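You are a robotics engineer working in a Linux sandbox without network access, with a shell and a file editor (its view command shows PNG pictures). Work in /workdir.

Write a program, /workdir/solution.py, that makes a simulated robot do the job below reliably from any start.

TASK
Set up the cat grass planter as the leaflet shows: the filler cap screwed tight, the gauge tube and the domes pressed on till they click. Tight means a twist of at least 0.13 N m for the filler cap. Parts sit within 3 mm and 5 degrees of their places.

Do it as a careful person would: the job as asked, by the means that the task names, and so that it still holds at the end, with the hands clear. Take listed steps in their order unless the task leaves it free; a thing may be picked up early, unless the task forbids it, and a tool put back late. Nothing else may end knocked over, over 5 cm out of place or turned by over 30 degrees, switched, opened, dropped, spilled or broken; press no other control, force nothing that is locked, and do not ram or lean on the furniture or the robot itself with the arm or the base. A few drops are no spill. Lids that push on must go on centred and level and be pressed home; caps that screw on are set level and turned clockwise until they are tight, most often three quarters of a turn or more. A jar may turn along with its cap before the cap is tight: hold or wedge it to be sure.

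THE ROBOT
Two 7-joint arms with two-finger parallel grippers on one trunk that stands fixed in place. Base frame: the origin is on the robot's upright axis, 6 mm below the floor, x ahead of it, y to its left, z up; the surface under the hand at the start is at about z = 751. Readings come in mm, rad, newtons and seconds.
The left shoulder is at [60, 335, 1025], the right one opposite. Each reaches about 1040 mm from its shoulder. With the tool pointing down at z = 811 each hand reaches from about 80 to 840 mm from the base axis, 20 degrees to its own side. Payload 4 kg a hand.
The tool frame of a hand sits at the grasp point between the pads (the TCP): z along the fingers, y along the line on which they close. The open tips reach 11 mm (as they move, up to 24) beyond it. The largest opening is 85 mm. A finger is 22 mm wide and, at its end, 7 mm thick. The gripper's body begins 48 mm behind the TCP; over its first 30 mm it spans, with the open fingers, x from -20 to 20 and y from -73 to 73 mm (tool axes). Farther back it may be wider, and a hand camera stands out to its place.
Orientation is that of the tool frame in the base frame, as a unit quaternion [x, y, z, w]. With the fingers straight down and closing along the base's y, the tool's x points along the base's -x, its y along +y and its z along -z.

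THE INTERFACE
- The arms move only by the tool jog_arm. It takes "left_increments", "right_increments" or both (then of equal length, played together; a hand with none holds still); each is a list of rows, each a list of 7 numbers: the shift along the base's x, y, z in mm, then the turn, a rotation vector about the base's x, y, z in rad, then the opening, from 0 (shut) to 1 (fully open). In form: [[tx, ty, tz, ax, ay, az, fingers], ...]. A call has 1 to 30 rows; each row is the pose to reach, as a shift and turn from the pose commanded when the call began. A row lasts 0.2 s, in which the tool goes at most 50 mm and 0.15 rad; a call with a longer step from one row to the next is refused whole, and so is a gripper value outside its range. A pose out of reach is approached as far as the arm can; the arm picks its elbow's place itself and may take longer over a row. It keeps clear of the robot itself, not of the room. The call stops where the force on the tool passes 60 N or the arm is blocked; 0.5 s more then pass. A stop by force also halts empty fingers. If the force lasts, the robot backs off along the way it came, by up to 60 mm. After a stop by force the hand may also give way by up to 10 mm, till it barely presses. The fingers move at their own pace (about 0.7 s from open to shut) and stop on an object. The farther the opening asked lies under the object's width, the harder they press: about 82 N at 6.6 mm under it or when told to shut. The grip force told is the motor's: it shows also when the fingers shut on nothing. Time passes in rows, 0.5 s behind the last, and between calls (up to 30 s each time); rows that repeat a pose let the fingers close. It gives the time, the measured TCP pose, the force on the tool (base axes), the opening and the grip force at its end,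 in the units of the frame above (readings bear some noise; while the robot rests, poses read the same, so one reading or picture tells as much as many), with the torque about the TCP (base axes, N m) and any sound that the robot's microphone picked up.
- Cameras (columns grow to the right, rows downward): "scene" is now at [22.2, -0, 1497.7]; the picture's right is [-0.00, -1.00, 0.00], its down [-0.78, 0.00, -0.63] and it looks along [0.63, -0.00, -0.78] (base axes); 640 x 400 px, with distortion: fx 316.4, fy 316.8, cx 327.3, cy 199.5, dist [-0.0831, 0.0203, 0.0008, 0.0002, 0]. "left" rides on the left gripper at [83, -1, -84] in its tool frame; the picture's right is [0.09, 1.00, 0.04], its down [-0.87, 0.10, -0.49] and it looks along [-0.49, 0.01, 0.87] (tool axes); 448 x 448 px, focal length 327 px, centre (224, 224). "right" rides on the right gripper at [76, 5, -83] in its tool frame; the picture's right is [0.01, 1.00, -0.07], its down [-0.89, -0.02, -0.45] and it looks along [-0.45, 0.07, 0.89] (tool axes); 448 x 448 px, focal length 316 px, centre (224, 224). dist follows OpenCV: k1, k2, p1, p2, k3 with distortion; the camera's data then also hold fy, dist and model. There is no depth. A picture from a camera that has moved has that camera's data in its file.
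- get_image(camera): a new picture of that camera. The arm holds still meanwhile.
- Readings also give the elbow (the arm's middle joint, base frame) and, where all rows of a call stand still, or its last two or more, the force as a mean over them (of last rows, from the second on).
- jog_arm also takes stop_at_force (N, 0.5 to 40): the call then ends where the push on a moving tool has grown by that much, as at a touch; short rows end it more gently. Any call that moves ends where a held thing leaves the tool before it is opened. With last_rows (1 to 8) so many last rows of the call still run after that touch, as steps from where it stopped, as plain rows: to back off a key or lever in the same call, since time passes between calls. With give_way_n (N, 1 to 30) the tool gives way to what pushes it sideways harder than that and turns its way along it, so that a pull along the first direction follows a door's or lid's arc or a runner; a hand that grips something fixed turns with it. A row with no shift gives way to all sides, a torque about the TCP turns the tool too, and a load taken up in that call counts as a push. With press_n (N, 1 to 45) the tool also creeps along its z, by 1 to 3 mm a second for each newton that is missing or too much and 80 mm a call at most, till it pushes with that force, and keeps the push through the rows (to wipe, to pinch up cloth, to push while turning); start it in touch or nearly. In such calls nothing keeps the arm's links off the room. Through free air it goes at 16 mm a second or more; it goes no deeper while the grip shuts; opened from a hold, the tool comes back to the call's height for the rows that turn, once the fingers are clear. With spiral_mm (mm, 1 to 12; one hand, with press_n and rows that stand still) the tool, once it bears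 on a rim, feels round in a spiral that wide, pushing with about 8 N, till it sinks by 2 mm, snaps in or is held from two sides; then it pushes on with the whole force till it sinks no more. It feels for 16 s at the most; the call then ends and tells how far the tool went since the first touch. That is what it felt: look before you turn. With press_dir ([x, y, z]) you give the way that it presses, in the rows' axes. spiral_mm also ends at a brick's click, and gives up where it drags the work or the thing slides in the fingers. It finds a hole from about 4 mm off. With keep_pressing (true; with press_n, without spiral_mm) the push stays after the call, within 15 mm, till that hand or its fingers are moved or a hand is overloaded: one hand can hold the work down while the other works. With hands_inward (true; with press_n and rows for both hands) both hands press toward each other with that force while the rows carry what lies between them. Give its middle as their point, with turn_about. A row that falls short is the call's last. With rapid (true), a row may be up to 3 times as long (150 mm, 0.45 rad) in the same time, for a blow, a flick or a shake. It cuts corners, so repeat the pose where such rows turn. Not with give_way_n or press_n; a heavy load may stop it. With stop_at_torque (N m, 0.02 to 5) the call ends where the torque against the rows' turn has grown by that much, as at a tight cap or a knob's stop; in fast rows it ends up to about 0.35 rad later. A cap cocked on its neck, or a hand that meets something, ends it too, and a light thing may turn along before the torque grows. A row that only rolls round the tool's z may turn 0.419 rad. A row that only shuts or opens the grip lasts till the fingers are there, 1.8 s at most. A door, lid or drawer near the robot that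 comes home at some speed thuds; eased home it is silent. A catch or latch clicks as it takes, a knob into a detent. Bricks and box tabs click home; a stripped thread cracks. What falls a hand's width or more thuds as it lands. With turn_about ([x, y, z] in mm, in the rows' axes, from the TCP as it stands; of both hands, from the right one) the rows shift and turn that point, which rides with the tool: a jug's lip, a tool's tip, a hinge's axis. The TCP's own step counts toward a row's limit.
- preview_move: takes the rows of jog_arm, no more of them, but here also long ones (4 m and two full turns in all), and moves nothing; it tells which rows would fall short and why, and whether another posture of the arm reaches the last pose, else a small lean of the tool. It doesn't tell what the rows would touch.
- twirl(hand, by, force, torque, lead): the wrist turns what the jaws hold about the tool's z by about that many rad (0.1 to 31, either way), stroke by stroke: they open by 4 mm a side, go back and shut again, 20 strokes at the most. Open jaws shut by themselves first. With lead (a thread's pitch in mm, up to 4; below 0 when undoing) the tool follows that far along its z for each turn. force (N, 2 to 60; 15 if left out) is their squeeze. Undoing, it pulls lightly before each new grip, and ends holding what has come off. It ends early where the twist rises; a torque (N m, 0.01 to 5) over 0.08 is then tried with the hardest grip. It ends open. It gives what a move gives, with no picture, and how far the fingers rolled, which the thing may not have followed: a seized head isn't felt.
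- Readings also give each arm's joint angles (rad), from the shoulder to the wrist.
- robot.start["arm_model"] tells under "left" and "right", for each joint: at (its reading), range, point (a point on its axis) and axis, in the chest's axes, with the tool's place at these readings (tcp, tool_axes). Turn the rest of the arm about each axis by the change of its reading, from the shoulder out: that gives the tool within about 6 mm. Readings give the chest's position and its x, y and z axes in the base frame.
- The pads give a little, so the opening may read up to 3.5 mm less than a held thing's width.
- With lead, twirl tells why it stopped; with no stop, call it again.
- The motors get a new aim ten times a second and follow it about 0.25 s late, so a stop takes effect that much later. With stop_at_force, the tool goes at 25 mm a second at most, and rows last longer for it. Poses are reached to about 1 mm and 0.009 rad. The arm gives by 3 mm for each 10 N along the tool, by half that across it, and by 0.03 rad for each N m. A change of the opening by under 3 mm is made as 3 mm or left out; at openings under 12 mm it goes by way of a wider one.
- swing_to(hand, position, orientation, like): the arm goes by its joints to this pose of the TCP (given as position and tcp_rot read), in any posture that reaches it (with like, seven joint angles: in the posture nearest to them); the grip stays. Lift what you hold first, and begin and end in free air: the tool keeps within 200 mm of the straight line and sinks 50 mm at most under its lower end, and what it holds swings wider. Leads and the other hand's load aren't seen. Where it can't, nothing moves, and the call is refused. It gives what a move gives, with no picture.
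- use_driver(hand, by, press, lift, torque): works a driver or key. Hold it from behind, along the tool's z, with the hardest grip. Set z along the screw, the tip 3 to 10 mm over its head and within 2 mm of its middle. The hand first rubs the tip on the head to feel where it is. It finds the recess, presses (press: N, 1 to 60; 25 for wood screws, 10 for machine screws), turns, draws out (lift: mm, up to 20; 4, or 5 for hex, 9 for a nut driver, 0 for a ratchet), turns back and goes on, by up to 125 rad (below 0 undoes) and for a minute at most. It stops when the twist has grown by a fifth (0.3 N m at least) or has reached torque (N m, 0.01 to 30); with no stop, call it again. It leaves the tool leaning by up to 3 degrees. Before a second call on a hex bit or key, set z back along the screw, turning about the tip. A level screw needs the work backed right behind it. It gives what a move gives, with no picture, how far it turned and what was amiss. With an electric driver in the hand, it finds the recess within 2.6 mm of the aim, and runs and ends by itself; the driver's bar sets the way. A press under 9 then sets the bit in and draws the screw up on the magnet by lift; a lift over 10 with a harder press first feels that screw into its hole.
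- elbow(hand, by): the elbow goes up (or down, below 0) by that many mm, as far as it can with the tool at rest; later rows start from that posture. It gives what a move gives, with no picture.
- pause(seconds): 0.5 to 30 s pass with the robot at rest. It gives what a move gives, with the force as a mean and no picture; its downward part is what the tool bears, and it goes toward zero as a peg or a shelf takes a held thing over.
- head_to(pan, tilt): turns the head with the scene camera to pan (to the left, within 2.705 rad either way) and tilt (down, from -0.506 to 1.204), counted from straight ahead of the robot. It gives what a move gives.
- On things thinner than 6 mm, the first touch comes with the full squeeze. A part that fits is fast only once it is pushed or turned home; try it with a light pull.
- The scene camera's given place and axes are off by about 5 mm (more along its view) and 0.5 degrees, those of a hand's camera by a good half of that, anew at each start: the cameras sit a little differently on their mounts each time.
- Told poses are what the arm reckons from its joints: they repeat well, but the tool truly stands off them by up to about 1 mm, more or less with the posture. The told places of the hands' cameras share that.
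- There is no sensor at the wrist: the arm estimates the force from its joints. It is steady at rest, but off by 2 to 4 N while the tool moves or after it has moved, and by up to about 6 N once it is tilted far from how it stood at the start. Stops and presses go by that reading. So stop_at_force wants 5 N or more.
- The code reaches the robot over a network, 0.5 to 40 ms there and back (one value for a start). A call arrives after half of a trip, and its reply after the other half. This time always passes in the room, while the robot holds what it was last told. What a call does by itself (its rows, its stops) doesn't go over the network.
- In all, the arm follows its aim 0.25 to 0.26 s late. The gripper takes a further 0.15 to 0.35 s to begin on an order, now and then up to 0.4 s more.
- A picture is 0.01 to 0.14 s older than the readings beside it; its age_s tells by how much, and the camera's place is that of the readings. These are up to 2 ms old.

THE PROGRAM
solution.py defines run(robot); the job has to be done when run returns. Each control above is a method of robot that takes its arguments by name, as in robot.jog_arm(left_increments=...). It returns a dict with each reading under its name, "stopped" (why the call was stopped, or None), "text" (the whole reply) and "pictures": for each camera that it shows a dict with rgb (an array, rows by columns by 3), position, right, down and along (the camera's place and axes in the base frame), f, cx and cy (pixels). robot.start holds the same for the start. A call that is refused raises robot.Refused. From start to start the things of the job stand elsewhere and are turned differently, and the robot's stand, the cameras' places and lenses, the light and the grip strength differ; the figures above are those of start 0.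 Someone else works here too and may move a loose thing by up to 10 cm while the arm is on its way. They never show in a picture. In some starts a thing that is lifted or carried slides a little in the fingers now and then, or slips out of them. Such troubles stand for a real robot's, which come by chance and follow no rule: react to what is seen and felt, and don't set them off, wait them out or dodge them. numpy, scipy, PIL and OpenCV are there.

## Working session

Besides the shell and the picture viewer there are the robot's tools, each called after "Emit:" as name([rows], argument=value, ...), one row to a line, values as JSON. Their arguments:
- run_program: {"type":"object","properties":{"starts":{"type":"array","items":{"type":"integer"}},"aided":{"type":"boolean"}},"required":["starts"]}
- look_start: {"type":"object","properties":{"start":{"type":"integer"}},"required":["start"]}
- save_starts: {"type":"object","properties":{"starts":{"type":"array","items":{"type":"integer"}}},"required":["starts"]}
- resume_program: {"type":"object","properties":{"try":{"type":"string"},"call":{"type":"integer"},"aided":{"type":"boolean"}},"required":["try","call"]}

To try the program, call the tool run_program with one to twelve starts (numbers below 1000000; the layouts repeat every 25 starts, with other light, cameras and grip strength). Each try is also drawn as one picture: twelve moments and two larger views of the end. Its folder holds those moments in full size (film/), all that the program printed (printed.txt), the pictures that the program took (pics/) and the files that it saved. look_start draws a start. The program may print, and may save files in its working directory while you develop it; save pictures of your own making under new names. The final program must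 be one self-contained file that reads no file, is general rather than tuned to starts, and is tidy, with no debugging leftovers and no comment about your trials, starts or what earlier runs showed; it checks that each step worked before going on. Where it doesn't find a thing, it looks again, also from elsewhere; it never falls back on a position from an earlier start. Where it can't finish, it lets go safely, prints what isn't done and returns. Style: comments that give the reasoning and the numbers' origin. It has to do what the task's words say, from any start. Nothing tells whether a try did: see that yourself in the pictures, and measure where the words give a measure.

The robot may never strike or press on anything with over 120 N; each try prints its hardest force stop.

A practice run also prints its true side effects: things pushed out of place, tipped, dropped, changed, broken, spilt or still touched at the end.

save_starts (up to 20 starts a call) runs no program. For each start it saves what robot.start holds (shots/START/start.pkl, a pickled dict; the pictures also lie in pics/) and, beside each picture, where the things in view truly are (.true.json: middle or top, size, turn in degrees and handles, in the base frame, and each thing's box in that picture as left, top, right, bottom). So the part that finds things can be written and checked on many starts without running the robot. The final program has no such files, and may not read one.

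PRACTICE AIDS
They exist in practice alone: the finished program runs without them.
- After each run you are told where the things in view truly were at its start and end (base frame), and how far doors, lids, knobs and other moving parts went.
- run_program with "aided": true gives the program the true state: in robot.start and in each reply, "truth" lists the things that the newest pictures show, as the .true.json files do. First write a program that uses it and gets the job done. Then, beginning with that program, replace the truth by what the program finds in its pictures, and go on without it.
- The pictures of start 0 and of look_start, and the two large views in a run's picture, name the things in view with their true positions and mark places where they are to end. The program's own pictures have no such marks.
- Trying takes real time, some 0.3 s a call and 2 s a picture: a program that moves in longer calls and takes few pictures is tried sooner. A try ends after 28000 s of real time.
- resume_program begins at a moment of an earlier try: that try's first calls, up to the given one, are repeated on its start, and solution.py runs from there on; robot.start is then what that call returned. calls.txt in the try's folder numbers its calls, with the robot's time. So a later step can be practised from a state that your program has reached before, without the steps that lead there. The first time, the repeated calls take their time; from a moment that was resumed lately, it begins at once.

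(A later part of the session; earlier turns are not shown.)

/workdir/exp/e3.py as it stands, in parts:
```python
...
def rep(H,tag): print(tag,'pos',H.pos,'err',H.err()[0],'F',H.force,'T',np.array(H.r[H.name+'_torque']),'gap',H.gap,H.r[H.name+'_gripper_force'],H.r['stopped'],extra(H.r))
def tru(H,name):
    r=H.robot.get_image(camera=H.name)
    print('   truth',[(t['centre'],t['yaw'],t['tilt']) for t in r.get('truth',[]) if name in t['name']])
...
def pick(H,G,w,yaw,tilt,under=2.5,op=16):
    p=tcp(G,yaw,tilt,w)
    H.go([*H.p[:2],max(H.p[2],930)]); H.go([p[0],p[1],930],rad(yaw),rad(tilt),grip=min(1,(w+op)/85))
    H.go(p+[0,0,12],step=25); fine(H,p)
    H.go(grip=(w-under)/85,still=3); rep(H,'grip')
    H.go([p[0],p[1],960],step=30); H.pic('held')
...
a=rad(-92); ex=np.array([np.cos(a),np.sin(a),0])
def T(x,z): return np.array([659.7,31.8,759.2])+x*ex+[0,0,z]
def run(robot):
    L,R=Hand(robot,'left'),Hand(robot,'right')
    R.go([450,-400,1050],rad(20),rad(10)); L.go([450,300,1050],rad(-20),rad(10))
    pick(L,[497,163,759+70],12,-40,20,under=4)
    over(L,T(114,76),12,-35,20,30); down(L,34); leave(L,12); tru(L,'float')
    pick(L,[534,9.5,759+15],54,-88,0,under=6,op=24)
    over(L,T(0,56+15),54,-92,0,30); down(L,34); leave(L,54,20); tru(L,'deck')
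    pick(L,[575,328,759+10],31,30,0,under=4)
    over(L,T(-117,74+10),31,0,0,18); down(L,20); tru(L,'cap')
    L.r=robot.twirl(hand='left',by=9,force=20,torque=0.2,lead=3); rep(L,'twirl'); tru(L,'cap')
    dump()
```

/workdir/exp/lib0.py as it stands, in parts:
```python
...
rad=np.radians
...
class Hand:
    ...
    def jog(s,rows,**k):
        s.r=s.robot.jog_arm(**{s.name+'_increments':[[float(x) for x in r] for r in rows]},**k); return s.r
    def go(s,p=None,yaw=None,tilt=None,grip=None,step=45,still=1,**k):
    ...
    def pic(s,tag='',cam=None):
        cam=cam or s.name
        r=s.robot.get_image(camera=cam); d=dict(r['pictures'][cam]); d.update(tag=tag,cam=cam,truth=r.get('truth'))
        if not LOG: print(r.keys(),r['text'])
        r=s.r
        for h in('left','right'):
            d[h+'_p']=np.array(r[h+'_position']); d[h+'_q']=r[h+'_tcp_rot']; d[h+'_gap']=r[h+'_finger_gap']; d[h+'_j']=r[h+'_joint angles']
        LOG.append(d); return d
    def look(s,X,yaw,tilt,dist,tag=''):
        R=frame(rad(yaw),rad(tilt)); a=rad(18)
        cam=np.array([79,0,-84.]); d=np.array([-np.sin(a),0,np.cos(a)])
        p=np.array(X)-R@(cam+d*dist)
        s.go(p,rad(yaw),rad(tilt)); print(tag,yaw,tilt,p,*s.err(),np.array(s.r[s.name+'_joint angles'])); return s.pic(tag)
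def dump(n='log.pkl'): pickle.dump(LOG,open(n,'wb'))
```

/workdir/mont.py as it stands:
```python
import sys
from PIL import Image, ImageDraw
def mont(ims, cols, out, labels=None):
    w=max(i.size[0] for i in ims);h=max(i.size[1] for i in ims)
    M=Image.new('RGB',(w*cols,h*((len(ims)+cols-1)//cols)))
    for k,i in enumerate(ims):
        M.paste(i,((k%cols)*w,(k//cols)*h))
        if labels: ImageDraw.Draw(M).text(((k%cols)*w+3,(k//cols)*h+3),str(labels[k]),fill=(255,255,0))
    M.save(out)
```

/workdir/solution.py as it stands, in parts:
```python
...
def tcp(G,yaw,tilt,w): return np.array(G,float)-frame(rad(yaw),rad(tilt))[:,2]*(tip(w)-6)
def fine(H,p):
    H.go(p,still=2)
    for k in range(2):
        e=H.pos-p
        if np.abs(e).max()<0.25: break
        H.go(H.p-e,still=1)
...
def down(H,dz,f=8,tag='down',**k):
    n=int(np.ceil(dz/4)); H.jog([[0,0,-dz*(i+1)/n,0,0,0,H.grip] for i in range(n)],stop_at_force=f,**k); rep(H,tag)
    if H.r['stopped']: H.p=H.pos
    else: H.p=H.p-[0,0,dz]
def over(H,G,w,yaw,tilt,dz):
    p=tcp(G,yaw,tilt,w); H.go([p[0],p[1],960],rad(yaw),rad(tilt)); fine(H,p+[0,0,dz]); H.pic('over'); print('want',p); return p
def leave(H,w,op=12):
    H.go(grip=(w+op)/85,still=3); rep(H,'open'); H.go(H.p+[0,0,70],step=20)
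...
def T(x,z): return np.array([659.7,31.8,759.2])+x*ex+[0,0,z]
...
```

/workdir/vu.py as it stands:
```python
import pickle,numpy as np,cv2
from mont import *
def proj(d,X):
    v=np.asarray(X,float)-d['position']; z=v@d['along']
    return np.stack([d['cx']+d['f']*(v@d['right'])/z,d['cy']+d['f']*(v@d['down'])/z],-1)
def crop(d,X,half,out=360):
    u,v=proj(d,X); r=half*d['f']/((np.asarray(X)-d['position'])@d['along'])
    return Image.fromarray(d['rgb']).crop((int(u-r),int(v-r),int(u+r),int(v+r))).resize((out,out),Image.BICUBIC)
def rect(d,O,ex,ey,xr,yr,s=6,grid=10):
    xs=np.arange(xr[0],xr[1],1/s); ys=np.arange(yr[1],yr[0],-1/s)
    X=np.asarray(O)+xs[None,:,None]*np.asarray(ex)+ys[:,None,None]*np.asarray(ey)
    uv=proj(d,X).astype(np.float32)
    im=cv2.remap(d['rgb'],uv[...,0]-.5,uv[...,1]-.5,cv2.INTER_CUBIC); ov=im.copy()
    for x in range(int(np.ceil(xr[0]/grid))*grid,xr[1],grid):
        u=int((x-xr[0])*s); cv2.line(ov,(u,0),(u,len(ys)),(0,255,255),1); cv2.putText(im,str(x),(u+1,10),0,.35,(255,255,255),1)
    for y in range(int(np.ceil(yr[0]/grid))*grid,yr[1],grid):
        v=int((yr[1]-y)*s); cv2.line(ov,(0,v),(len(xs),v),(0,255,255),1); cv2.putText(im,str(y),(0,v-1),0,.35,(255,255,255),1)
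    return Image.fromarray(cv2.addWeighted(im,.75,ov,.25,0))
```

Emit:
run_program(starts=[0], aided=true)

```text
start 0: the program ran to its end; ended at 112 s after 58 calls; force stops 0; side effects: none; picture: runs/008_start0/film.png
truly, at the start (base frame, mm): level float middle [497.0, 163.0, 799.0], turned 62.0 degrees; bamboo deck middle [534.0, 10.0, 774.0], turned -88.0 degrees; seed pot middle [521.0, 217.0, 789.0], turned 97.0 degrees; seeded peat pellet middle [677.0, -172.0, 793.0], turned -107.0 degrees; seed pot middle [678.0, 333.0, 789.0], turned -117.0 degrees; seeded peat pellet middle [658.0, -295.0, 793.0], turned -20.0 degrees; seed pot middle [533.0, 302.0, 789.0], turned -82.0 degrees; seeded peat pellet middle [539.0, -324.0, 793.0], turned -22.0 degrees; filler cap middle [575.0, 328.0, 768.0], turned -110.0 degrees; gauge tube middle [665.0, -227.0, 772.0], turned 173.0 degrees; sprouting dome middle [711.0, 409.0, 777.0], turned 106.0 degrees; sprouting dome middle [529.0, 426.0, 777.0], turned -38.0 degrees; sprouting dome middle [646.0, -362.0, 777.0], turned 150.0 degrees; grass trough middle [660.0, 32.0, 790.0], turned -92.0 degrees; planter work board middle [660.0, 32.0, 761.0], turned -92.0 degrees
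truly, at the end (base frame, mm): bamboo deck middle [660.0, 33.0, 829.0], turned -92.0 degrees; seed pot middle [521.0, 217.0, 789.0], turned 97.0 degrees; seeded peat pellet middle [677.0, -172.0, 793.0], turned -107.0 degrees; seed pot middle [678.0, 333.0, 789.0], turned -117.0 degrees; seeded peat pellet middle [658.0, -295.0, 793.0], turned -20.0 degrees; seed pot middle [533.0, 302.0, 789.0], turned -82.0 degrees; seeded peat pellet middle [539.0, -324.0, 793.0], turned -22.0 degrees; filler cap middle [665.0, 150.0, 844.0], turned 64.0 degrees; gauge tube middle [665.0, -227.0, 772.0], turned 173.0 degrees; sprouting dome middle [711.0, 409.0, 777.0], turned 106.0 degrees; sprouting dome middle [529.0, 426.0, 777.0], turned -38.0 degrees; sprouting dome middle [646.0, -362.0, 777.0], turned 150.0 degrees; grass trough middle [660.0, 32.0, 790.0], turned -92.0 degrees; planter work board middle [660.0, 32.0, 761.0], turned -92.0 degrees; planter leaflet middle [967.0, -92.0, 884.0], turned -93.0 degrees
grip pos [492.3 166.9 846.6] err [ 0.07 -0.46  0.02] F [ 1.  -0.9  0.1] T [ 0.3  -0.03  0.01] gap 11.5 34.7 None []
dict_keys(['stopped', 'text', 'taken', 'truth', 'pictures']) taken
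want [650.39 -78.4  853.09]
down pos [649.9 -79.  854.8] err [  0.34   0.09 -28.08] F [ 0.6 -1.3  2.4] T [0.32 0.24 0.2 ] gap 11.5 34.4 stopped in row 9 (left hand): the force on the tool changed by as much as was asked; the commanded pose now lies on the row's line, as far along as the tool got ["stopped in row 9 (left hand): the force on the tool changed by as much as was asked; the commanded pose now lies on the row's line, as far along as the tool got"]
open pos [649.9 -79.  854.8] err [0. 0. 0.] F [ 0.9 -1.6  1.2] T [0.24 0.2  0.18] gap 23.5 0.1 None []
   truth [([655.0, -82.0, 807.0], 66.0, 0)]
grip pos [534.5  10.2 789.4] err [-0.1   0.2  -0.24] F [ 0.7 -0.3 -0.5] T [-0.21  0.09  0.09] gap 54.0 63.4 None []
want [659.7   31.8  844.85]
down pos [660.2  31.8 844.5] err [  0.4    0.4  -31.44] F [0.7 1.5 3.7] T [0.04 0.2  0.2 ] gap 54.0 63.9 None []
open pos [659.3  31.6 841.4] err [-0.5   0.2  -0.54] F [ 1.1 -1.1 -0.7] T [ 0.17  0.13 -0.04] gap 74.5 0.1 None []
   truth [([661.0, 32.0, 829.0], -92.0, 0)]
grip pos [574.9 327.  786.7] err [-0.1  -0.4  -1.03] F [ 0.5 -1.   0.1] T [0.09 0.14 0.1 ] gap 31.5 38.7 None []
want [663.78 148.73 861.28]
down pos [663.6 148.4 867. ] err [ -0.55  -0.79 -12.53] F [ 0.9 -0.4  0.5] T [0.09 0.19 0.15] gap 31.5 38.7 stopped in row 5 (left hand): the force on the tool changed by as much as was asked; the commanded pose now lies on the row's line, as far along as the tool got ["stopped in row 5 (left hand): the force on the tool changed by as much as was asked; the commanded pose now lies on the row's line, as far along as the tool got"]
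   truth [([665.0, 149.0, 848.0], -140.0, 0)]
twirl pos [664.1 149.1 862.7] err [ 0.5  0.7 -4.3] F [ 1.  -1.5 -0.4] T [0.29 0.08 0.16] gap 47.2 0.0 None ['fingers rolled: 9.006', 'strokes: 4']
   truth [([665.0, 150.0, 844.0], 64.0, 0)]
```

```bash
cd /workdir; tail -3 runs/008_start0/calls.txt; python3 - <<'E'
s=open('exp/e3.py').read()
base=s[:s.index('def run(')]
open('exp/lib1.py','w').write(base)
E
cat > exp/e4.py <<'E'
def run(robot):
    L,R=Hand(robot,'left'),Hand(robot,'right')
    L.r=robot.twirl(hand='left',by=9,force=20,torque=0.2,lead=3); rep(L,'twirl'); tru(L,'cap')
    L.r=robot.twirl(hand='left',by=3,force=20,torque=0.2,lead=3); rep(L,'twirl'); tru(L,'cap')
    L.r=robot.pause(seconds=0.5)
    st=robot.start; robot.start=L.r; L=Hand(robot,'left'); print(np.degrees(L.yaw),L.r['left_joint angles'])
    L.go(L.p+[0,0,80],grip=1); L.go([450,400,1050],rad(-20),rad(10))
    # lying tube: closed end towards -y
    C=np.array([665,-227,772.])
    for yaw,tilt,d in [(90,50,170),(90,20,160),(-90,50,170),(-90,20,160),(0,20,150)]:
        if tilt==50: R.go([C[0],C[1],930],rad(yaw),rad(10)); continue
        R.look(C,yaw,tilt,d+30,'tube')
    for yaw in (90,-90):
        R.look(C,yaw,-15,215,'tube')
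    R.go([C[0],C[1],950],rad(20),0)
    for X,hole in [([539,-324],-62)]:
        pick(R,[*X,759+62],27,20,0,under=2); tru(R,'pellet')
        L.go([430,200,1050],rad(-60),rad(20))
        S=np.array([600,-130,1120.]); R.go(S,rad(-60),0); R.pic('pellet_own')
        L.look(S-[0,0,45],-60,105,190,'pellet'); L.look(S-[0,0,45],-60,125,190,'pellet')
    dump()
E
cat exp/lib0.py exp/lib1.py exp/e4.py > solution.py
```

```text
56 75.0 s get_image
57 111.8 s twirl
58 111.8 s get_image
```

Emit:
resume_program(try="runs/008_start0", call=57, aided=true)

```text
start 0: the program ran to its end; ended at 207 s after 39 calls; force stops 0; side effects: kit planter peat is still touched; picture: runs/009_start0/film.png
truly, at the start (base frame, mm): level float middle [497.0, 163.0, 799.0], turned 62.0 degrees; bamboo deck middle [534.0, 10.0, 774.0], turned -88.0 degrees; seed pot middle [521.0, 217.0, 789.0], turned 97.0 degrees; seeded peat pellet middle [677.0, -172.0, 793.0], turned -107.0 degrees; seed pot middle [678.0, 333.0, 789.0], turned -117.0 degrees; seeded peat pellet middle [658.0, -295.0, 793.0], turned -20.0 degrees; seed pot middle [533.0, 302.0, 789.0], turned -82.0 degrees; seeded peat pellet middle [539.0, -324.0, 793.0], turned -22.0 degrees; filler cap middle [575.0, 328.0, 768.0], turned -110.0 degrees; gauge tube middle [665.0, -227.0, 772.0], turned 173.0 degrees; sprouting dome middle [711.0, 409.0, 777.0], turned 106.0 degrees; sprouting dome middle [529.0, 426.0, 777.0], turned -38.0 degrees; sprouting dome middle [646.0, -362.0, 777.0], turned 150.0 degrees; grass trough middle [660.0, 32.0, 790.0], turned -92.0 degrees; planter work board middle [660.0, 32.0, 761.0], turned -92.0 degrees
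truly, at the end (base frame, mm): level float middle [655.0, -82.0, 807.0], turned 66.0 degrees; bamboo deck middle [660.0, 32.0, 829.0], turned -92.0 degrees; seeded peat pellet middle [677.0, -172.0, 793.0], turned -107.0 degrees; seed pot middle [678.0, 333.0, 789.0], turned -117.0 degrees; seeded peat pellet middle [658.0, -295.0, 793.0], turned -20.0 degrees; seed pot middle [533.0, 302.0, 789.0], turned -82.0 degrees; seeded peat pellet middle [600.0, -130.0, 1073.0], turned -102.0 degrees; filler cap middle [664.0, 149.0, 842.0], turned -139.0 degrees; gauge tube middle [665.0, -227.0, 772.0], turned 173.0 degrees; sprouting dome middle [711.0, 409.0, 777.0], turned 106.0 degrees; sprouting dome middle [646.0, -362.0, 777.0], turned 150.0 degrees; grass trough middle [660.0, 32.0, 790.0], turned -92.0 degrees; planter work board middle [660.0, 32.0, 761.0], turned -92.0 degrees; planter leaflet middle [967.0, -92.0, 884.0], turned -93.0 degrees
twirl pos [664.7 149.  861.2] err [ 0.4  0.1 -1.5] F [-0.6 -0.1 -1.1] T [ 0.04 -0.15  0.  ] gap 46.8 0.0 the twist at the wrist rose to the torque asked for ['fingers rolled: 3.176', 'strokes: 3', 'stopped: the twist at the wrist rose to the torque asked for']
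   truth [([665.0, 150.0, 842.0], -140.0, 0)]
twirl pos [664.9 149.  861.5] err [ 0.6  0.1 -1.2] F [ 0.9 -0.6 -0.6] T [0.21 0.13 0.1 ] gap 46.0 0.1 the twist at the wrist rose to the torque asked for ['fingers rolled: 0.017', 'strokes: 2', 'stopped: the twist at the wrist rose to the torque asked for']
   truth [([664.0, 149.0, 842.0], -139.0, 0)]
-129.1757499660405 [0.108, 0.97, -0.442, 0.981, 0.367, 1.26, 1.77]
tube 90 20 [ 665.   -279.14  855.93] [0.5  0.14 0.27] [ 0.12 -0.08 -0.01] [-0.43  1.03 -0.8   1.13  0.34  1.15  1.38]
dict_keys(['stopped', 'text', 'taken', 'truth', 'pictures']) taken
tube -90 20 [ 665.   -174.86  855.93] [ 0.1  -0.14 -0.23] [ 0.14 -0.19 -0.13] [ 0.55  1.03  0.39  0.87 -0.01  1.38 -1.89]
tube 0 20 [ 613.21 -227.    845.94] [0.19 0.4  0.46] [-0.13 -0.28  0.09] [ 0.15  0.63 -0.12  1.77  0.38  0.43 -0.55]
tube 90 -15 [ 665.   -207.95  891.62] [ 0.5   0.05 -0.12] [ 0.13 -0.06  0.17] [ 0.12  0.99 -0.55  0.92  0.68  1.48  0.98]
tube -90 -15 [ 665.   -246.05  891.62] [-0.2  -0.55  0.18] [-0.14 -0.21 -0.27] [-0.11  0.85 -0.26  1.11 -0.07  1.18 -1.6 ]
grip pos [ 539.1 -324.4  839.5] err [ 0.1   0.   -0.04] F [ 1.7 -0.1  0.5] T [0.06 0.17 0.14] gap 26.5 6.4 None []
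   truth [([677.0, -172.0, 793.0], -107.0, 0), ([658.0, -295.0, 793.0], -20.0, 0), ([539.0, -323.0, 914.0], -22.0, 0)]
pellet -60 105 [ 555.92  -53.66 1030.38] [-0.12 -0.14 -0.68] [-0.04  0.19 -0.1 ] [ 0.39  0.96  0.06  2.11 -2.47  1.81  3.06]
  !! left short [ 566.21  -71.48 1002.92] [ 565.2  -65.8 1013.8] None 
pellet -60 125 [ 566.21  -71.48 1002.92] [0. 0. 0.] [0. 0. 0.] [ 0.45  1.18  0.06  1.93 -2.55  2.05  3.06]
```

```bash
cd /workdir; python3 -c "
from vu import *
L=pickle.load(open('runs/009_start0/log.pkl','rb'))
ims=[crop(d,[665,-227,772],32,380) for d in L if d['tag']=='tube']
d=[d for d in L if d['tag']=='pellet'][0]; O=d['right_p']; v=O-d['position']; v[2]=0; v/=np.linalg.norm(v)
ims.append(rect(d,O,[v[1],-v[0],0],[0,0,1],(-38,38),(-84,-8),s=5))
ims+=[Image.fromarray(d['rgb']).crop((34,68,414,448)) for d in L if d['tag'] in('pellet_own','held')]
mont(ims,4,'pics/a.png')
"
```

```text
(no output)
```

View /workdir/pics/a.png

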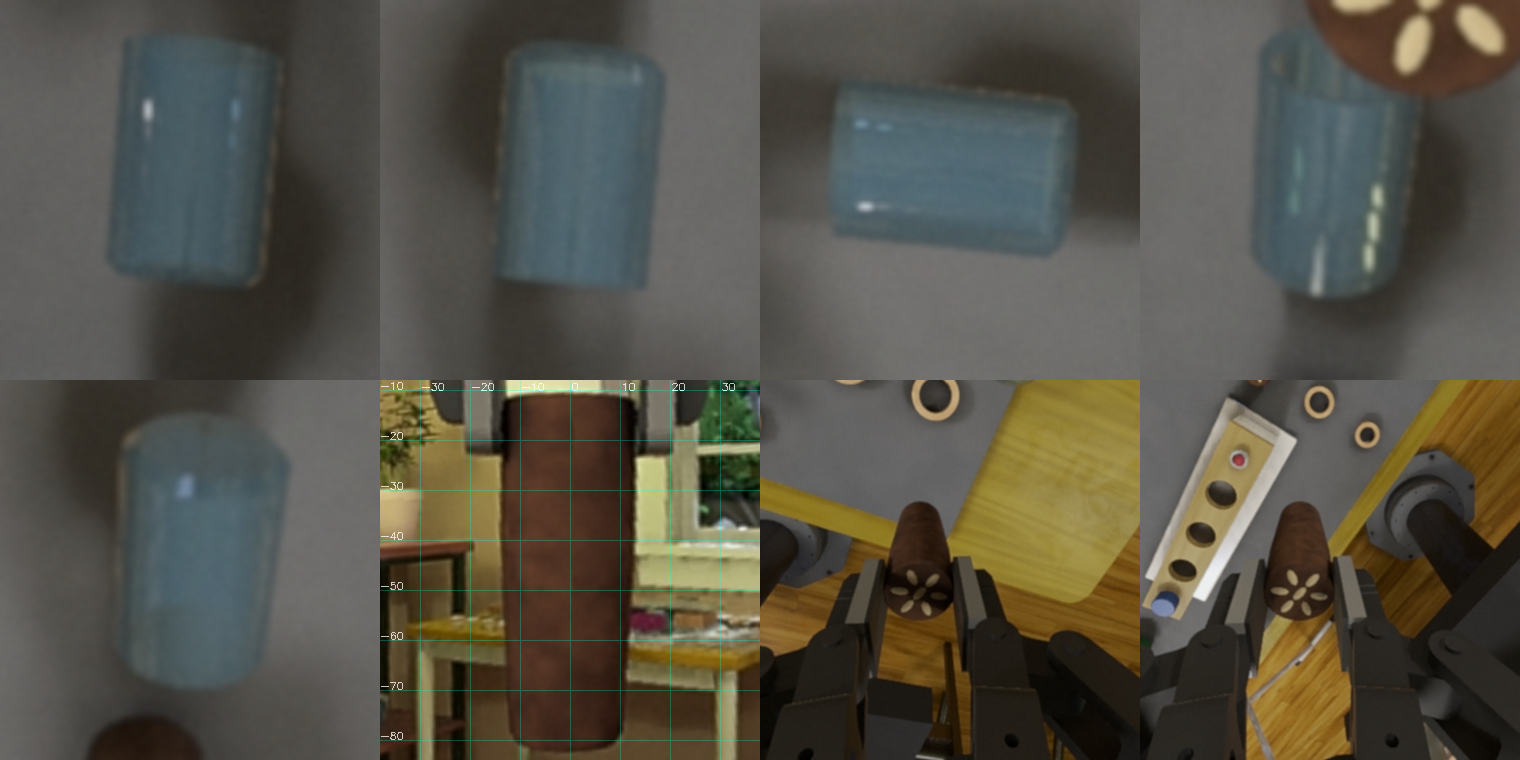

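```bash
cd /workdir; sed -n 56,68p runs/009_start0/calls.txt
cat > exp/e5.py <<'E'
def run(robot):
    L,R=Hand(robot,'left'),Hand(robot,'right')
    L.go(L.p+[0,0,80],grip=1); L.go([450,400,1050],rad(-20),rad(10))
    # clear the two pellets next to the tube first is not allowed by order, so turn the tube away
    pick(R,[665,-227,772+1],26,-97+180,0,under=3,op=14); tru(R,'tube')
    p=tcp([540,0,773.5],0+180-180,0,26); R.go([*p[:2],960],rad(180-7-0)-rad(0),0); fine(R,p); leave(R,26); tru(R,'tube')
    # closed end now towards the robot
    pick(R,[535,0,773],26,-7,45,under=3.5); tru(R,'tube')
    R.go([560,0,960],rad(-7),rad(-45)); R.pic('flipped'); tru(R,'tube'); print(R.r['right_joint angles'])
    R.go([560,0,960],rad(83),rad(-45)); print(R.r['right_joint angles'])
    p=tcp([540,0,759+23],83,-45,26); R.go([*p[:2],900]); fine(R,p+[0,0,8]); down(R,12,6); leave(R,26); tru(R,'tube')
    r=robot.get_image(camera='right'); c=[t['centre'] for t in r['truth'] if 'tube' in t['name']][0]
    pick(R,[c[0],c[1],759+25],26,20,0,under=4)
    over(R,T(114,74+25),26,20,0,22); down(R,24,8); tru(R,'tube'); down(R,20,38,'press'); tru(R,'tube'); leave(R,26); tru(R,'tube')
    R.go([450,-400,1050],rad(20),rad(10))
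    for X,hole,yaw,off in [([521,217],-62,0,0),([678,333],0,-20,1.5),([533,302],62,-20,3)]:
        pick(L,[*X,759+52],44,yaw,20,under=3.5,op=12)
        over(L,T(hole,33+52)+[off,0,0],44,-60,20,50); down(L,52,8); leave(L,44,8); tru(L,'pot')
    L.go([450,400,1050],rad(-20),rad(10))
    for X,hole,yaw,off in [([539,-324],-62,20,0),([677,-172],0,20,1.5),([658,-295],62,20,3)]:
        pick(R,[*X,759+64],27,yaw,20,under=3)
        over(R,T(hole,36+64)+[off,0,0],27,60,20,66); down(R,66,8); leave(R,27,10); tru(R,'pellet')
    for H,X,hole,yaw,y2,off in [(R,[646,-362],62,20,60,0),(L,[529,426],-62,0,-60,1.2),(L,[711,409],0,0,-60,2.5)]:
        if H is L: R.go([450,-400,1050],rad(20),rad(10))
        pick(H,[*X,759+22],44,yaw,20,under=4,op=12)
        over(H,T(hole,86+22)+[off,0,0],44,y2,20,30); down(H,32,8); tru(H,'dome'); down(H,20,38,'press'); tru(H,'dome'); leave(H,44,8); tru(H,'dome')
    L.go([450,400,1050],rad(-20),rad(10))
    dump()
E
cat exp/lib0.py exp/lib1.py exp/e5.py > solution.py
```

```text
56 75.0 s get_image
57 111.8 s twirl
58 140.3 s twirl
59 140.4 s get_image
60 152.6 s twirl
61 152.7 s get_image
62 153.7 s pause
63 154.8 s jog_arm
64 158.5 s jog_arm
65 161.4 s jog_arm
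66 162.7 s jog_arm
67 162.7 s get_image
68 167.2 s jog_arm
```

Emit:
resume_program(try="runs/009_start0", call=62, aided=true)

```text
start 0: the program ran to its end; ended at 453 s after 230 calls; force stops 0; side effects: none; picture: runs/010_start0/film.png
truly, at the start (base frame, mm): level float middle [497.0, 163.0, 799.0], turned 62.0 degrees; bamboo deck middle [534.0, 10.0, 774.0], turned -88.0 degrees; seed pot middle [521.0, 217.0, 789.0], turned 97.0 degrees; seeded peat pellet middle [677.0, -172.0, 793.0], turned -107.0 degrees; seed pot middle [678.0, 333.0, 789.0], turned -117.0 degrees; seeded peat pellet middle [658.0, -295.0, 793.0], turned -20.0 degrees; seed pot middle [533.0, 302.0, 789.0], turned -82.0 degrees; seeded peat pellet middle [539.0, -324.0, 793.0], turned -22.0 degrees; filler cap middle [575.0, 328.0, 768.0], turned -110.0 degrees; gauge tube middle [665.0, -227.0, 772.0], turned 173.0 degrees; sprouting dome middle [711.0, 409.0, 777.0], turned 106.0 degrees; sprouting dome middle [529.0, 426.0, 777.0], turned -38.0 degrees; sprouting dome middle [646.0, -362.0, 777.0], turned 150.0 degrees; grass trough middle [660.0, 32.0, 790.0], turned -92.0 degrees; planter work board middle [660.0, 32.0, 761.0], turned -92.0 degrees
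truly, at the end (base frame, mm): level float middle [656.0, -81.0, 807.0], turned 66.0 degrees; bamboo deck middle [661.0, 32.0, 829.0], turned -92.0 degrees; seed pot middle [664.0, 94.0, 823.0], turned 39.0 degrees; seeded peat pellet middle [662.0, 32.0, 831.0], turned -70.0 degrees; seed pot middle [661.0, 32.0, 823.0], turned -159.0 degrees; seeded peat pellet middle [660.0, -29.0, 831.0], turned 16.0 degrees; seed pot middle [660.0, -29.0, 823.0], turned -122.0 degrees; seeded peat pellet middle [664.0, 94.0, 831.0], turned 16.0 degrees; filler cap middle [665.0, 149.0, 842.0], turned -139.0 degrees; gauge tube middle [729.0, -118.0, 772.0], turned 92.0 degrees; sprouting dome middle [666.0, 32.0, 867.0], turned 43.0 degrees; sprouting dome middle [664.0, 94.0, 865.0], turned -97.0 degrees; sprouting dome middle [660.0, -29.0, 865.0], turned -171.0 degrees
.  426.2 796.7] err [1.19 0.2  0.29] F [0.7 1.4 0.1] T [-0.09  0.    0.09] gap 44.0 31.8 None []
want [660.25  98.64 882.67]
down pos [660.3  98.1 884.9] err [  1.35  -0.62 -27.51] F [ 1.7 -0.1  0.7] T [0.12 0.08 0.11] gap 44.0 31.6 stopped in row 8 (left hand): the force on the tool changed by as much as was asked; the commanded pose now lies on the row's line, as far along as the tool got ["stopped in row 8 (left hand): the force on the tool changed by as much as was asked; the commanded pose now lies on the row's line, as far along as the tool got"]
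   truth [([711.0, 409.0, 777.0], 106.0, 0), ([664.0, 94.0, 865.0], -98.0, 0), ([660.0, -29.0, 865.0], -171.0, 0)]
press pos [660.8  97.6 883.8] err [ 0.5 -0.5 -1.1] F [-6.7  3.  25.1] T [ 0.07  0.3  -0.01] gap 44.0 31.7 None []
   truth [([711.0, 409.0, 777.0], 106.0, 0), ([664.0, 93.0, 865.0], -97.0, 1), ([660.0, -29.0, 865.0], -171.0, 0)]
  !! left short [660.3  98.1 864.9] [660.9  98.5 884.4] None 
open pos [660.9  98.5 884.4] err [0. 0. 0.] F [ 0.9 -0.3 -0.2] T [0.31 0.05 0.05] gap 52.0 0.0 None []
  !! left short [660.9  98.5 954.4] [659.8  98.2 934.6] None 
   truth [([711.0, 409.0, 777.0], 106.0, 0), ([664.0, 94.0, 865.0], -97.0, 0), ([660.0, -29.0, 865.0], -171.0, 0)]
grip pos [704.8 408.7 796.3] err [-0.21  0.4  -0.11] F [-0.1  0.9  0.5] T [-0.15 -0.02  0.07] gap 44.0 30.9 None []
want [659.38  36.68 882.67]
down pos [660.6  36.4 889.4] err [  1.05   0.07 -23.21] F [ 0.3 -1.2  0.8] T [0.14 0.03 0.1 ] gap 44.0 35.4 stopped in row 8 (left hand): the force on the tool changed by as much as was asked; the commanded pose now lies on the row's line, as far along as the tool got ["stopped in row 8 (left hand): the force on the tool changed by as much as was asked; the commanded pose now lies on the row's line, as far along as the tool got"]
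   truth [([664.0, 32.0, 870.0], 44.0, 0), ([664.0, 94.0, 865.0], -97.0, 0), ([660.0, -29.0, 865.0], -171.0, 0)]
press pos [662.2  35.7 887.8] err [ 1.6 -0.7 -1.6] F [-4.   1.4 22.5] T [0.04 0.31 0.06] gap 44.0 36.3 None []
   truth [([665.0, 31.0, 869.0], 44.0, 2), ([664.0, 94.0, 865.0], -97.0, 0), ([660.0, -29.0, 865.0], -171.0, 0)]
  !! left short [660.6  36.4 869.4] [662.4  35.7 887.9] None 
open pos [662.4  35.7 887.9] err [0. 0. 0.] F [-0.1 -0.7  0. ] T [0.27 0.09 0.05] gap 52.8 0.1 None []
  !! left short [662.4  35.7 957.9] [659.9  36.9 939.4] None 
   truth [([666.0, 32.0, 867.0], 43.0, 9), ([664.0, 94.0, 865.0], -97.0, 0), ([660.0, -29.0, 865.0], -171.0, 0)]
```

```bash
cd /workdir; sed -e 's/stopped in row \([0-9]*\) .*$/STOP row \1/' runs/010_start0/printed.txt | grep -v '^want' | cut -c1-150 | head -64
```

```text
grip pos [ 664.7 -226.9  791.9] err [0.4  0.5  0.34] F [ 1.4  1.1 -0.1] T [-0.15  0.08 -0.02] gap 26.0 15.9 None []
dict_keys(['stopped', 'text', 'taken', 'truth', 'pictures']) taken
   truth [([665.0, -227.0, 941.0], 173.0, 90)]
open pos [539.7  -0.  792.2] err [0.4  0.2  0.34] F [ 0.5  0.1 -0.4] T [ 0.06 -0.04  0.03] gap 38.0 0.0 None []
   truth [([539.0, -3.0, 772.0], -97.0, 90)]
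grip pos [522.7   2.1 785.9] err [ 0.73  0.42 -0.42] F [0.7 1.2 1.8] T [0.07 0.08 0.14] gap 25.2 21.8 None []
   truth [([538.0, 0.0, 947.0], -96.0, 90)]
  !! right short [560.   0. 960.] [551.3  -1.2 960.2] None 
   truth [([544.0, 0.0, 940.0], -82.0, 160)]
[0.433, 1.143, -0.192, 0.309, -0.117, 2.035, -0.705]
  !! right short [560.   0. 960.] [550.1  -1.2 960.1] None 
[0.419, 1.162, -0.34, 0.284, 0.014, 2.053, -0.717]
down pos [541.9  13.7 800.3] err [ 0.72 -0.03 -3.02] F [ 1.  -0.7  2.8] T [ 0.01 -0.17  0.07] gap 25.2 21.9 STOP row 3
open pos [541.9  13.7 800.4] err [0.  0.  0.1] F [ 1.3 -0.1  1.9] T [ 0.01 -0.18  0.07] gap 38.5 0.0 None []
   truth [([541.0, 14.0, 778.0], -81.0, 180)]
grip pos [540.9  14.  802.9] err [-0.1   0.    0.41] F [2.  0.6 1.1] T [-0.01  0.2   0.09] gap 25.5 28.0 None []
down pos [657.2 -82.1 890.6] err [ 0.34  0.09 -7.96] F [ 1.6 -1.6  2. ] T [0.16 0.05 0.07] gap 25.5 28.4 STOP row 5
   truth [([658.0, -82.0, 866.0], -81.0, 180)]
press pos [659.4 -80.9 890.1] err [ 2.2  1.2 -0.5] F [-1.1 -1.2 23.6] T [-0.05  0.19  0.05] gap 25.5 27.5 None []
   truth [([660.0, -81.0, 865.0], -82.0, 179)]
  !! right short [657.2 -82.1 870.6] [659.6 -81.6 890.6] None 
open pos [659.6 -81.6 890.6] err [0. 0. 0.] F [ 1.4 -0.5  1.5] T [0.09 0.1  0.05] gap 38.5 0.1 None []
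  !! right short [659.6 -81.6 960.6] [656.5 -82.  940.8] None 
   truth [([729.0, -118.0, 772.0], 92.0, 90)]
grip pos [515.6 217.8 826.4] err [-0.11  0.2   0.49] F [1.1 0.  0. ] T [0.03 0.18 0.11] gap 43.5 23.8 None []
down pos [659.9  98.  860.3] err [  0.65  -0.82 -49.61] F [ 1.6 -0.3  3.6] T [0.18 0.25 0.01] gap 43.5 23.4 None []
open pos [659.4  98.2 858.4] err [ 0.15 -0.62  0.49] F [2.8 0.4 0.9] T [-0.04  0.33  0.  ] gap 52.0 0.0 None []
   truth [([663.0, 94.0, 823.0], 37.0, 0), ([678.0, 333.0, 789.0], -117.0, 0), ([533.0, 302.0, 789.0], -82.0, 0)]
grip pos [672.3 335.  826. ] err [-0.33  0.12  0.29] F [0.6 0.8 1.1] T [-0.01  0.06  0.04] gap 43.5 22.1 None []
down pos [658.1  35.9 859.8] err [  0.25  -0.43 -49.71] F [0.5 0.  3.5] T [0.26 0.17 0.14] gap 43.5 22.2 None []
open pos [658.2  36.1 858.1] err [ 0.35 -0.23  0.59] F [ 0.5 -0.3  0.2] T [0.12 0.02 0.01] gap 51.5 0.0 None []
   truth [([663.0, 94.0, 823.0], 37.0, 0), ([661.0, 31.0, 823.0], -157.0, 0), ([533.0, 302.0, 789.0], -82.0, 0)]
grip pos [527.9 303.9 826.6] err [ 0.19 -0.03  0.13] F [ 1.7 -1.1  1.5] T [0.17 0.25 0.17] gap 43.5 23.5 None []
down pos [656.7 -25.7 860.8] err [ -1.02  -0.41 -48.87] F [-0.8  0.8  2.9] T [ 0.15  0.21 -0.13] gap 43.5 23.2 STOP row 13
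open pos [657.7 -25.7 860.9] err [1.  0.  0.1] F [ 0.9 -0.1  0.3] T [0.14 0.04 0.03] gap 52.0 0.1 None []
   truth [([663.0, 93.0, 823.0], 37.0, 0), ([661.0, 31.0, 823.0], -157.0, 0), ([660.0, -30.0, 823.0], -122.0, 0)]
grip pos [ 532.9 -325.4  839.8] err [-0.55 -0.04 -0.71] F [ 1.3 -1.6  0.6] T [0.33 0.19 0.14] gap 25.5 13.0 None []
down pos [658.6  88.2 878.4] err [ -0.24  -0.32 -64.91] F [ 0.5 -0.1  1.9] T [-0.01 -0.06  0.13] gap 25.5 12.6 None []
open pos [657.9  88.4 877.7] err [-0.94 -0.12  0.39] F [-0.9 -1.3  2.1] T [ 0.36 -0.17  0.23] gap 36.8 0.0 None []
   truth [([677.0, -172.0, 793.0], -107.0, 0), ([658.0, -295.0, 793.0], -20.0, 0), ([663.0, 94.0, 831.0], 17.0, 0)]
grip pos [ 670.9 -174.2  840.2] err [-0.46 -0.09 -0.51] F [0.  0.3 0.3] T [ 0.08 -0.11  0.04] gap 26.0 11.0 None []
down pos [658.7  26.7 878.5] err [ -0.1   -0.09 -64.61] F [-1.6 -1.5  1.8] T [ 0.2  -0.33  0.26] gap 26.0 11.5 None []
open pos [658.4  26.6 876.6] err [-0.4  -0.19 -0.51] F [1.4 0.9 0.1] T [0.01 0.16 0.17] gap 37.2 0.1 None []
   truth [([661.0, 33.0, 831.0], -70.0, 0), ([658.0, -295.0, 793.0], -20.0, 0), ([663.0, 94.0, 831.0], 17.0, 0)]
grip pos [ 652.7 -297.8  840.8] err [ 0.05 -0.74 -0.11] F [ 0.8 -0.6  0.7] T [ 0.11  0.2  -0.01] gap 25.5 14.0 None []
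down pos [658.5 -35.5 879. ] err [  0.34  -0.05 -64.51] F [ 0.2 -2.1  1.9] T [ 0.3  -0.05  0.27] gap 25.5 12.5 None []
open pos [658.2 -35.8 876.8] err [ 0.04 -0.35 -0.71] F [ 0.5 -1.7  0.3] T [ 0.21 -0.02  0.18] gap 36.8 0.1 None []
   truth [([661.0, 33.0, 831.0], -70.0, 0), ([660.0, -30.0, 831.0], 16.0, 0), ([663.0, 94.0, 831.0], 17.0, 0)]
grip pos [ 639.8 -363.8  796.5] err [-0.91  0.13  0.03] F [ 1.5 -0.7 -0.1] T [0.03 0.02 0.23] gap 44.0 31.5 None []
down pos [654.7 -35.1 884.8] err [ -0.06  -0.48 -28.41] F [-0.9  1.5  1. ] T [-0.12 -0.19  0.06] gap 44.0 32.0 STOP row 8
   truth [([711.0, 409.0, 777.0], 106.0, 0), ([529.0, 426.0, 777.0], -38.0, 0), ([658.0, -30.0, 865.0], -171.0, 0)]
press pos [656.8 -33.4 884.4] err [ 2.1  1.7 -0.4] F [-4.9 -5.7 24.7] T [0.31 0.13 0.22] gap 44.0 32.6 None []
   truth [([711.0, 409.0, 777.0], 106.0, 0), ([529.0, 426.0, 777.0], -38.0, 0), ([660.0, -28.0, 865.0], -171.0, 0)]
  !! right short [654.7 -35.1 864.8] [656.9 -33.6 884.8] None 
open pos [656.9 -33.6 884.8] err [0. 0. 0.] F [-1.7 -1.7 -2.3] T [ 0.31 -0.41  0.01] gap 52.0 0.1 None []
  !! right short [656.9 -33.6 954.8] [654.3 -35.3 934.9] None 
   truth [([711.0, 409.0, 777.0], 106.0, 0), ([529.0, 426.0, 777.0], -38.0, 0), ([660.0, -28.0, 865.0], -171.0, 0)]
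grip pos [523.  426.2 796.7] err [1.19 0.2  0.29] F [0.7 1.4 0.1] T [-0.09  0.    0.09] gap 44.0 31.8 None []
down pos [660.3  98.1 884.9] err [  1.35  -0.62 -27.51] F [ 1.7 -0.1  0.7] T [0.12 0.08 0.11] gap 44.0 31.6 STOP row 8
   truth [([711.0, 409.0, 777.0], 106.0, 0), ([664.0, 94.0, 865.0], -98.0, 0), ([660.0, -29.0, 865.0], -171.0, 0)]
press pos [660.8  97.6 883.8] err [ 0.5 -0.5 -1.1] F [-6.7  3.  25.1] T [ 0.07  0.3  -0.01] gap 44.0 31.7 None []
   truth [([711.0, 409.0, 777.0], 106.0, 0), ([664.0, 93.0, 865.0], -97.0, 1), ([660.0, -29.0, 865.0], -171.0, 0)]
  !! left short [660.3  98.1 864.9] [660.9  98.5 884.4] None 
open pos [660.9  98.5 884.4] err [0. 0. 0.] F [ 0.9 -0.3 -0.2] T [0.31 0.05 0.05] gap 52.0 0.0 None []
```

```bash
cd /workdir
grep -n "" runs/010_start0/calls.txt | awk '$1+0>225 && $1+0<262' | cut -d: -f2 | tr '\n' ';'
```

```text
226 369.0 s jog_arm;227 370.5 s jog_arm;228 370.5 s get_image;229 371.5 s jog_arm;230 373.9 s jog_arm;231 375.6 s jog_arm;232 376.8 s jog_arm;233 378.5 s jog_arm;234 380.5 s jog_arm;235 380.6 s get_image;236 383.6 s jog_arm;237 385.7 s jog_arm;238 386.6 s jog_arm;239 387.5 s jog_arm;240 387.5 s get_image;241 389.9 s jog_arm;242 389.9 s get_image;243 391.4 s jog_arm;244 391.4 s get_image;245 394.0 s jog_arm;246 395.5 s jog_arm;247 395.5 s get_image;248 398.3 s jog_arm;249 399.2 s jog_arm;250 400.7 s jog_arm;251 402.4 s jog_arm;252 403.5 s jog_arm;253 404.4 s jog_arm;254 405.4 s jog_arm;255 407.3 s jog_arm;256 409.3 s jog_arm;257 409.4 s get_image;258 412.4 s jog_arm;259 413.7 s jog_arm;260 415.4 s jog_arm;261 416.3 s jog_arm;
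```

```bash
cd /workdir; cat > exp/e6.py <<'E'
def run(robot):
    L,R=Hand(robot,'left'),Hand(robot,'right')
    R.grip=40/85
    print(robot.start['text']); 
    for f in (15,30,42):
        r=R.jog([[0,0,0,0,0,0,R.grip]]*6,press_n=f,press_dir=[0,0,-1]); rep(R,'press%d'%f); print([k for k in r if not k.startswith(('left','right'))]); tru(R,'dome')
    print(r['text'])
    R.jog([[0,0,0,0,0,0,52/85]]*3); rep(R,'open')
    R.jog([[0,0,15*k,0,0,0,52/85] for k in range(1,5)]); rep(R,'up'); tru(R,'dome')
    R.p=R.pos; R.grip=52/85
    R.go([450,-400,1050],rad(20),rad(10))
    for X,hole,off in [([529,426],-62,2.5),([711,409],0,-2.0)]:
        H=L
        pick(H,[*X,759+22],44,0,20,under=4.5,op=12)
        over(H,T(hole,87+22)+[off+.6,0,0],44,-60,20,30); down(H,32,8); tru(H,'dome')
        H.jog([[0,0,0,0,0,0,H.grip]]*6,press_n=40,press_dir=[0,0,-1],spiral_mm=4); rep(H,'spiral'); tru(H,'dome')
        H.jog([[0,0,0,0,0,0,52/85]]*3); rep(H,'open')
        H.jog([[0,0,15*k,0,0,0,52/85] for k in range(1,5)]); rep(H,'up'); tru(H,'dome'); H.p=H.pos; H.grip=52/85
    dump()
E
cat exp/lib0.py exp/lib1.py exp/e6.py > solution.py
```

```text
(no output)
```

Emit:
resume_program(try="runs/010_start0", call=241, aided=true)

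```text
start 0: the program ran to its end; ended at 468 s after 52 calls; force stops 0; side effects: none; picture: runs/011_start0/film.png
truly, at the start (base frame, mm): level float middle [497.0, 163.0, 799.0], turned 62.0 degrees; bamboo deck middle [534.0, 10.0, 774.0], turned -88.0 degrees; seed pot middle [521.0, 217.0, 789.0], turned 97.0 degrees; seeded peat pellet middle [677.0, -172.0, 793.0], turned -107.0 degrees; seed pot middle [678.0, 333.0, 789.0], turned -117.0 degrees; seeded peat pellet middle [658.0, -295.0, 793.0], turned -20.0 degrees; seed pot middle [533.0, 302.0, 789.0], turned -82.0 degrees; seeded peat pellet middle [539.0, -324.0, 793.0], turned -22.0 degrees; filler cap middle [575.0, 328.0, 768.0], turned -110.0 degrees; gauge tube middle [665.0, -227.0, 772.0], turned 173.0 degrees; sprouting dome middle [711.0, 409.0, 777.0], turned 106.0 degrees; sprouting dome middle [529.0, 426.0, 777.0], turned -38.0 degrees; sprouting dome middle [646.0, -362.0, 777.0], turned 150.0 degrees; grass trough middle [660.0, 32.0, 790.0], turned -92.0 degrees; planter work board middle [660.0, 32.0, 761.0], turned -92.0 degrees
truly, at the end (base frame, mm): level float middle [656.0, -81.0, 807.0], turned 66.0 degrees; bamboo deck middle [660.0, 32.0, 829.0], turned -92.0 degrees; seed pot middle [662.0, 93.0, 823.0], turned 38.0 degrees; seeded peat pellet middle [658.0, 31.0, 831.0], turned -58.0 degrees; seed pot middle [658.0, 32.0, 823.0], turned -148.0 degrees; seeded peat pellet middle [659.0, -30.0, 831.0], turned 20.0 degrees; seed pot middle [658.0, -30.0, 823.0], turned -120.0 degrees; seeded peat pellet middle [663.0, 93.0, 831.0], turned 17.0 degrees; filler cap middle [664.0, 149.0, 842.0], turned -139.0 degrees; gauge tube middle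 [729.0, -118.0, 772.0], turned 92.0 degrees; sprouting dome middle [658.0, 32.0, 865.0], turned 47.0 degrees; sprouting dome middle [662.0, 93.0, 864.0], turned -97.0 degrees; sprouting dome middle [658.0, -30.0, 864.0], turned -174.0 degrees; grass trough middle [660.0, 32.0, 790.0], turned -92.0 degrees; planter work board middle [660.0, 32.0, 761.0], turned -92.0 degrees; planter leaflet middle [967.0, -92.0, 884.0], turned -93.0 degrees
ar along as the tool got ["stopped in row 8 (left hand): the force on the tool changed by as much as was asked; the commanded pose now lies on the row's line, as far along as the tool got"]
   truth [([711.0, 409.0, 777.0], 106.0, 0), ([664.0, 94.0, 868.0], -97.0, 1), ([660.0, -29.0, 864.0], -174.0, 0)]
spiral pos [661.1  98.9 881.5] err [-0.4  1.2 -5.4] F [-1.8  1.1  4.4] T [0.17 0.03 0.14] gap 44.0 37.8 stopped in row 6 (left hand): it sank and bears again, or is held from two sides; the commanded pose is now the measured one ['the left tool went since the first touch: [-0.4, 1.0, -5.3]', 'heard: snap', 'stopped in row 6 (left hand): it sank and bears again, or is held from two sides; the commanded pose is now the measured one']
   truth [([711.0, 409.0, 777.0], 106.0, 0), ([664.0, 94.0, 864.0], -97.0, 0), ([660.0, -29.0, 864.0], -174.0, 0)]
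open pos [661.   99.  881.5] err [-0.5  1.3 -5.4] F [0.1 0.2 1.3] T [0.2  0.05 0.11] gap 52.8 0.0 None []
up pos [660.8  98.2 941.6] err [-0.7  0.5 54.7] F [ 1.6  1.3 -1.3] T [-0.05  0.3  -0.05] gap 52.8 0.0 None []
   truth [([711.0, 409.0, 777.0], 106.0, 0), ([664.0, 94.0, 864.0], -97.0, 0), ([660.0, -29.0, 864.0], -174.0, 0)]
grip pos [705.3 408.3 797.2] err [ 0.69  0.   -0.31] F [ 0.3  0.8 -1.9] T [ 0.05 -0.19  0.04] gap 44.0 38.9 None []
want [655.48  36.68 883.67]
down pos [655.9  37.2 885.5] err [  1.55  -0.13 -28.21] F [0.4 0.5 1.1] T [0.05 0.01 0.07] gap 44.0 39.3 stopped in row 8 (left hand): the force on the tool changed by as much as was asked; the commanded pose now lies on the row's line, as far along as the tool got ["stopped in row 8 (left hand): the force on the tool changed by as much as was asked; the commanded pose now lies on the row's line, as far along as the tool got"]
   truth [([659.0, 33.0, 865.0], 46.0, 0), ([663.0, 94.0, 864.0], -97.0, 0), ([659.0, -29.0, 864.0], -174.0, 0)]
spiral pos [654.5  36.3 885.2] err [-1.4 -0.9 -0.3] F [ 2.9 -1.5  7.3] T [-0.14  0.19  0.03] gap 44.0 39.0 None ['the left tool went since the first touch: [-1.1, -0.6, -0.1]']
   truth [([658.0, 32.0, 865.0], 47.0, 0), ([662.0, 93.0, 864.0], -97.0, 0), ([658.0, -30.0, 864.0], -174.0, 0)]
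open pos [654.4  36.3 885.3] err [-1.5 -0.9 -0.2] F [ 1.2  0.3 -0.5] T [-0.06  0.29  0.04] gap 52.0 0.1 None []
up pos [652.4  38.9 936.9] err [-3.5  1.7 51.4] F [ 1.7  0.9 -1.3] T [-0.11  0.16  0.07] gap 52.0 0.1 None []
   truth [([658.0, 32.0, 865.0], 47.0, 0), ([662.0, 93.0, 864.0], -97.0, 0), ([658.0, -30.0, 864.0], -174.0, 0)]
```

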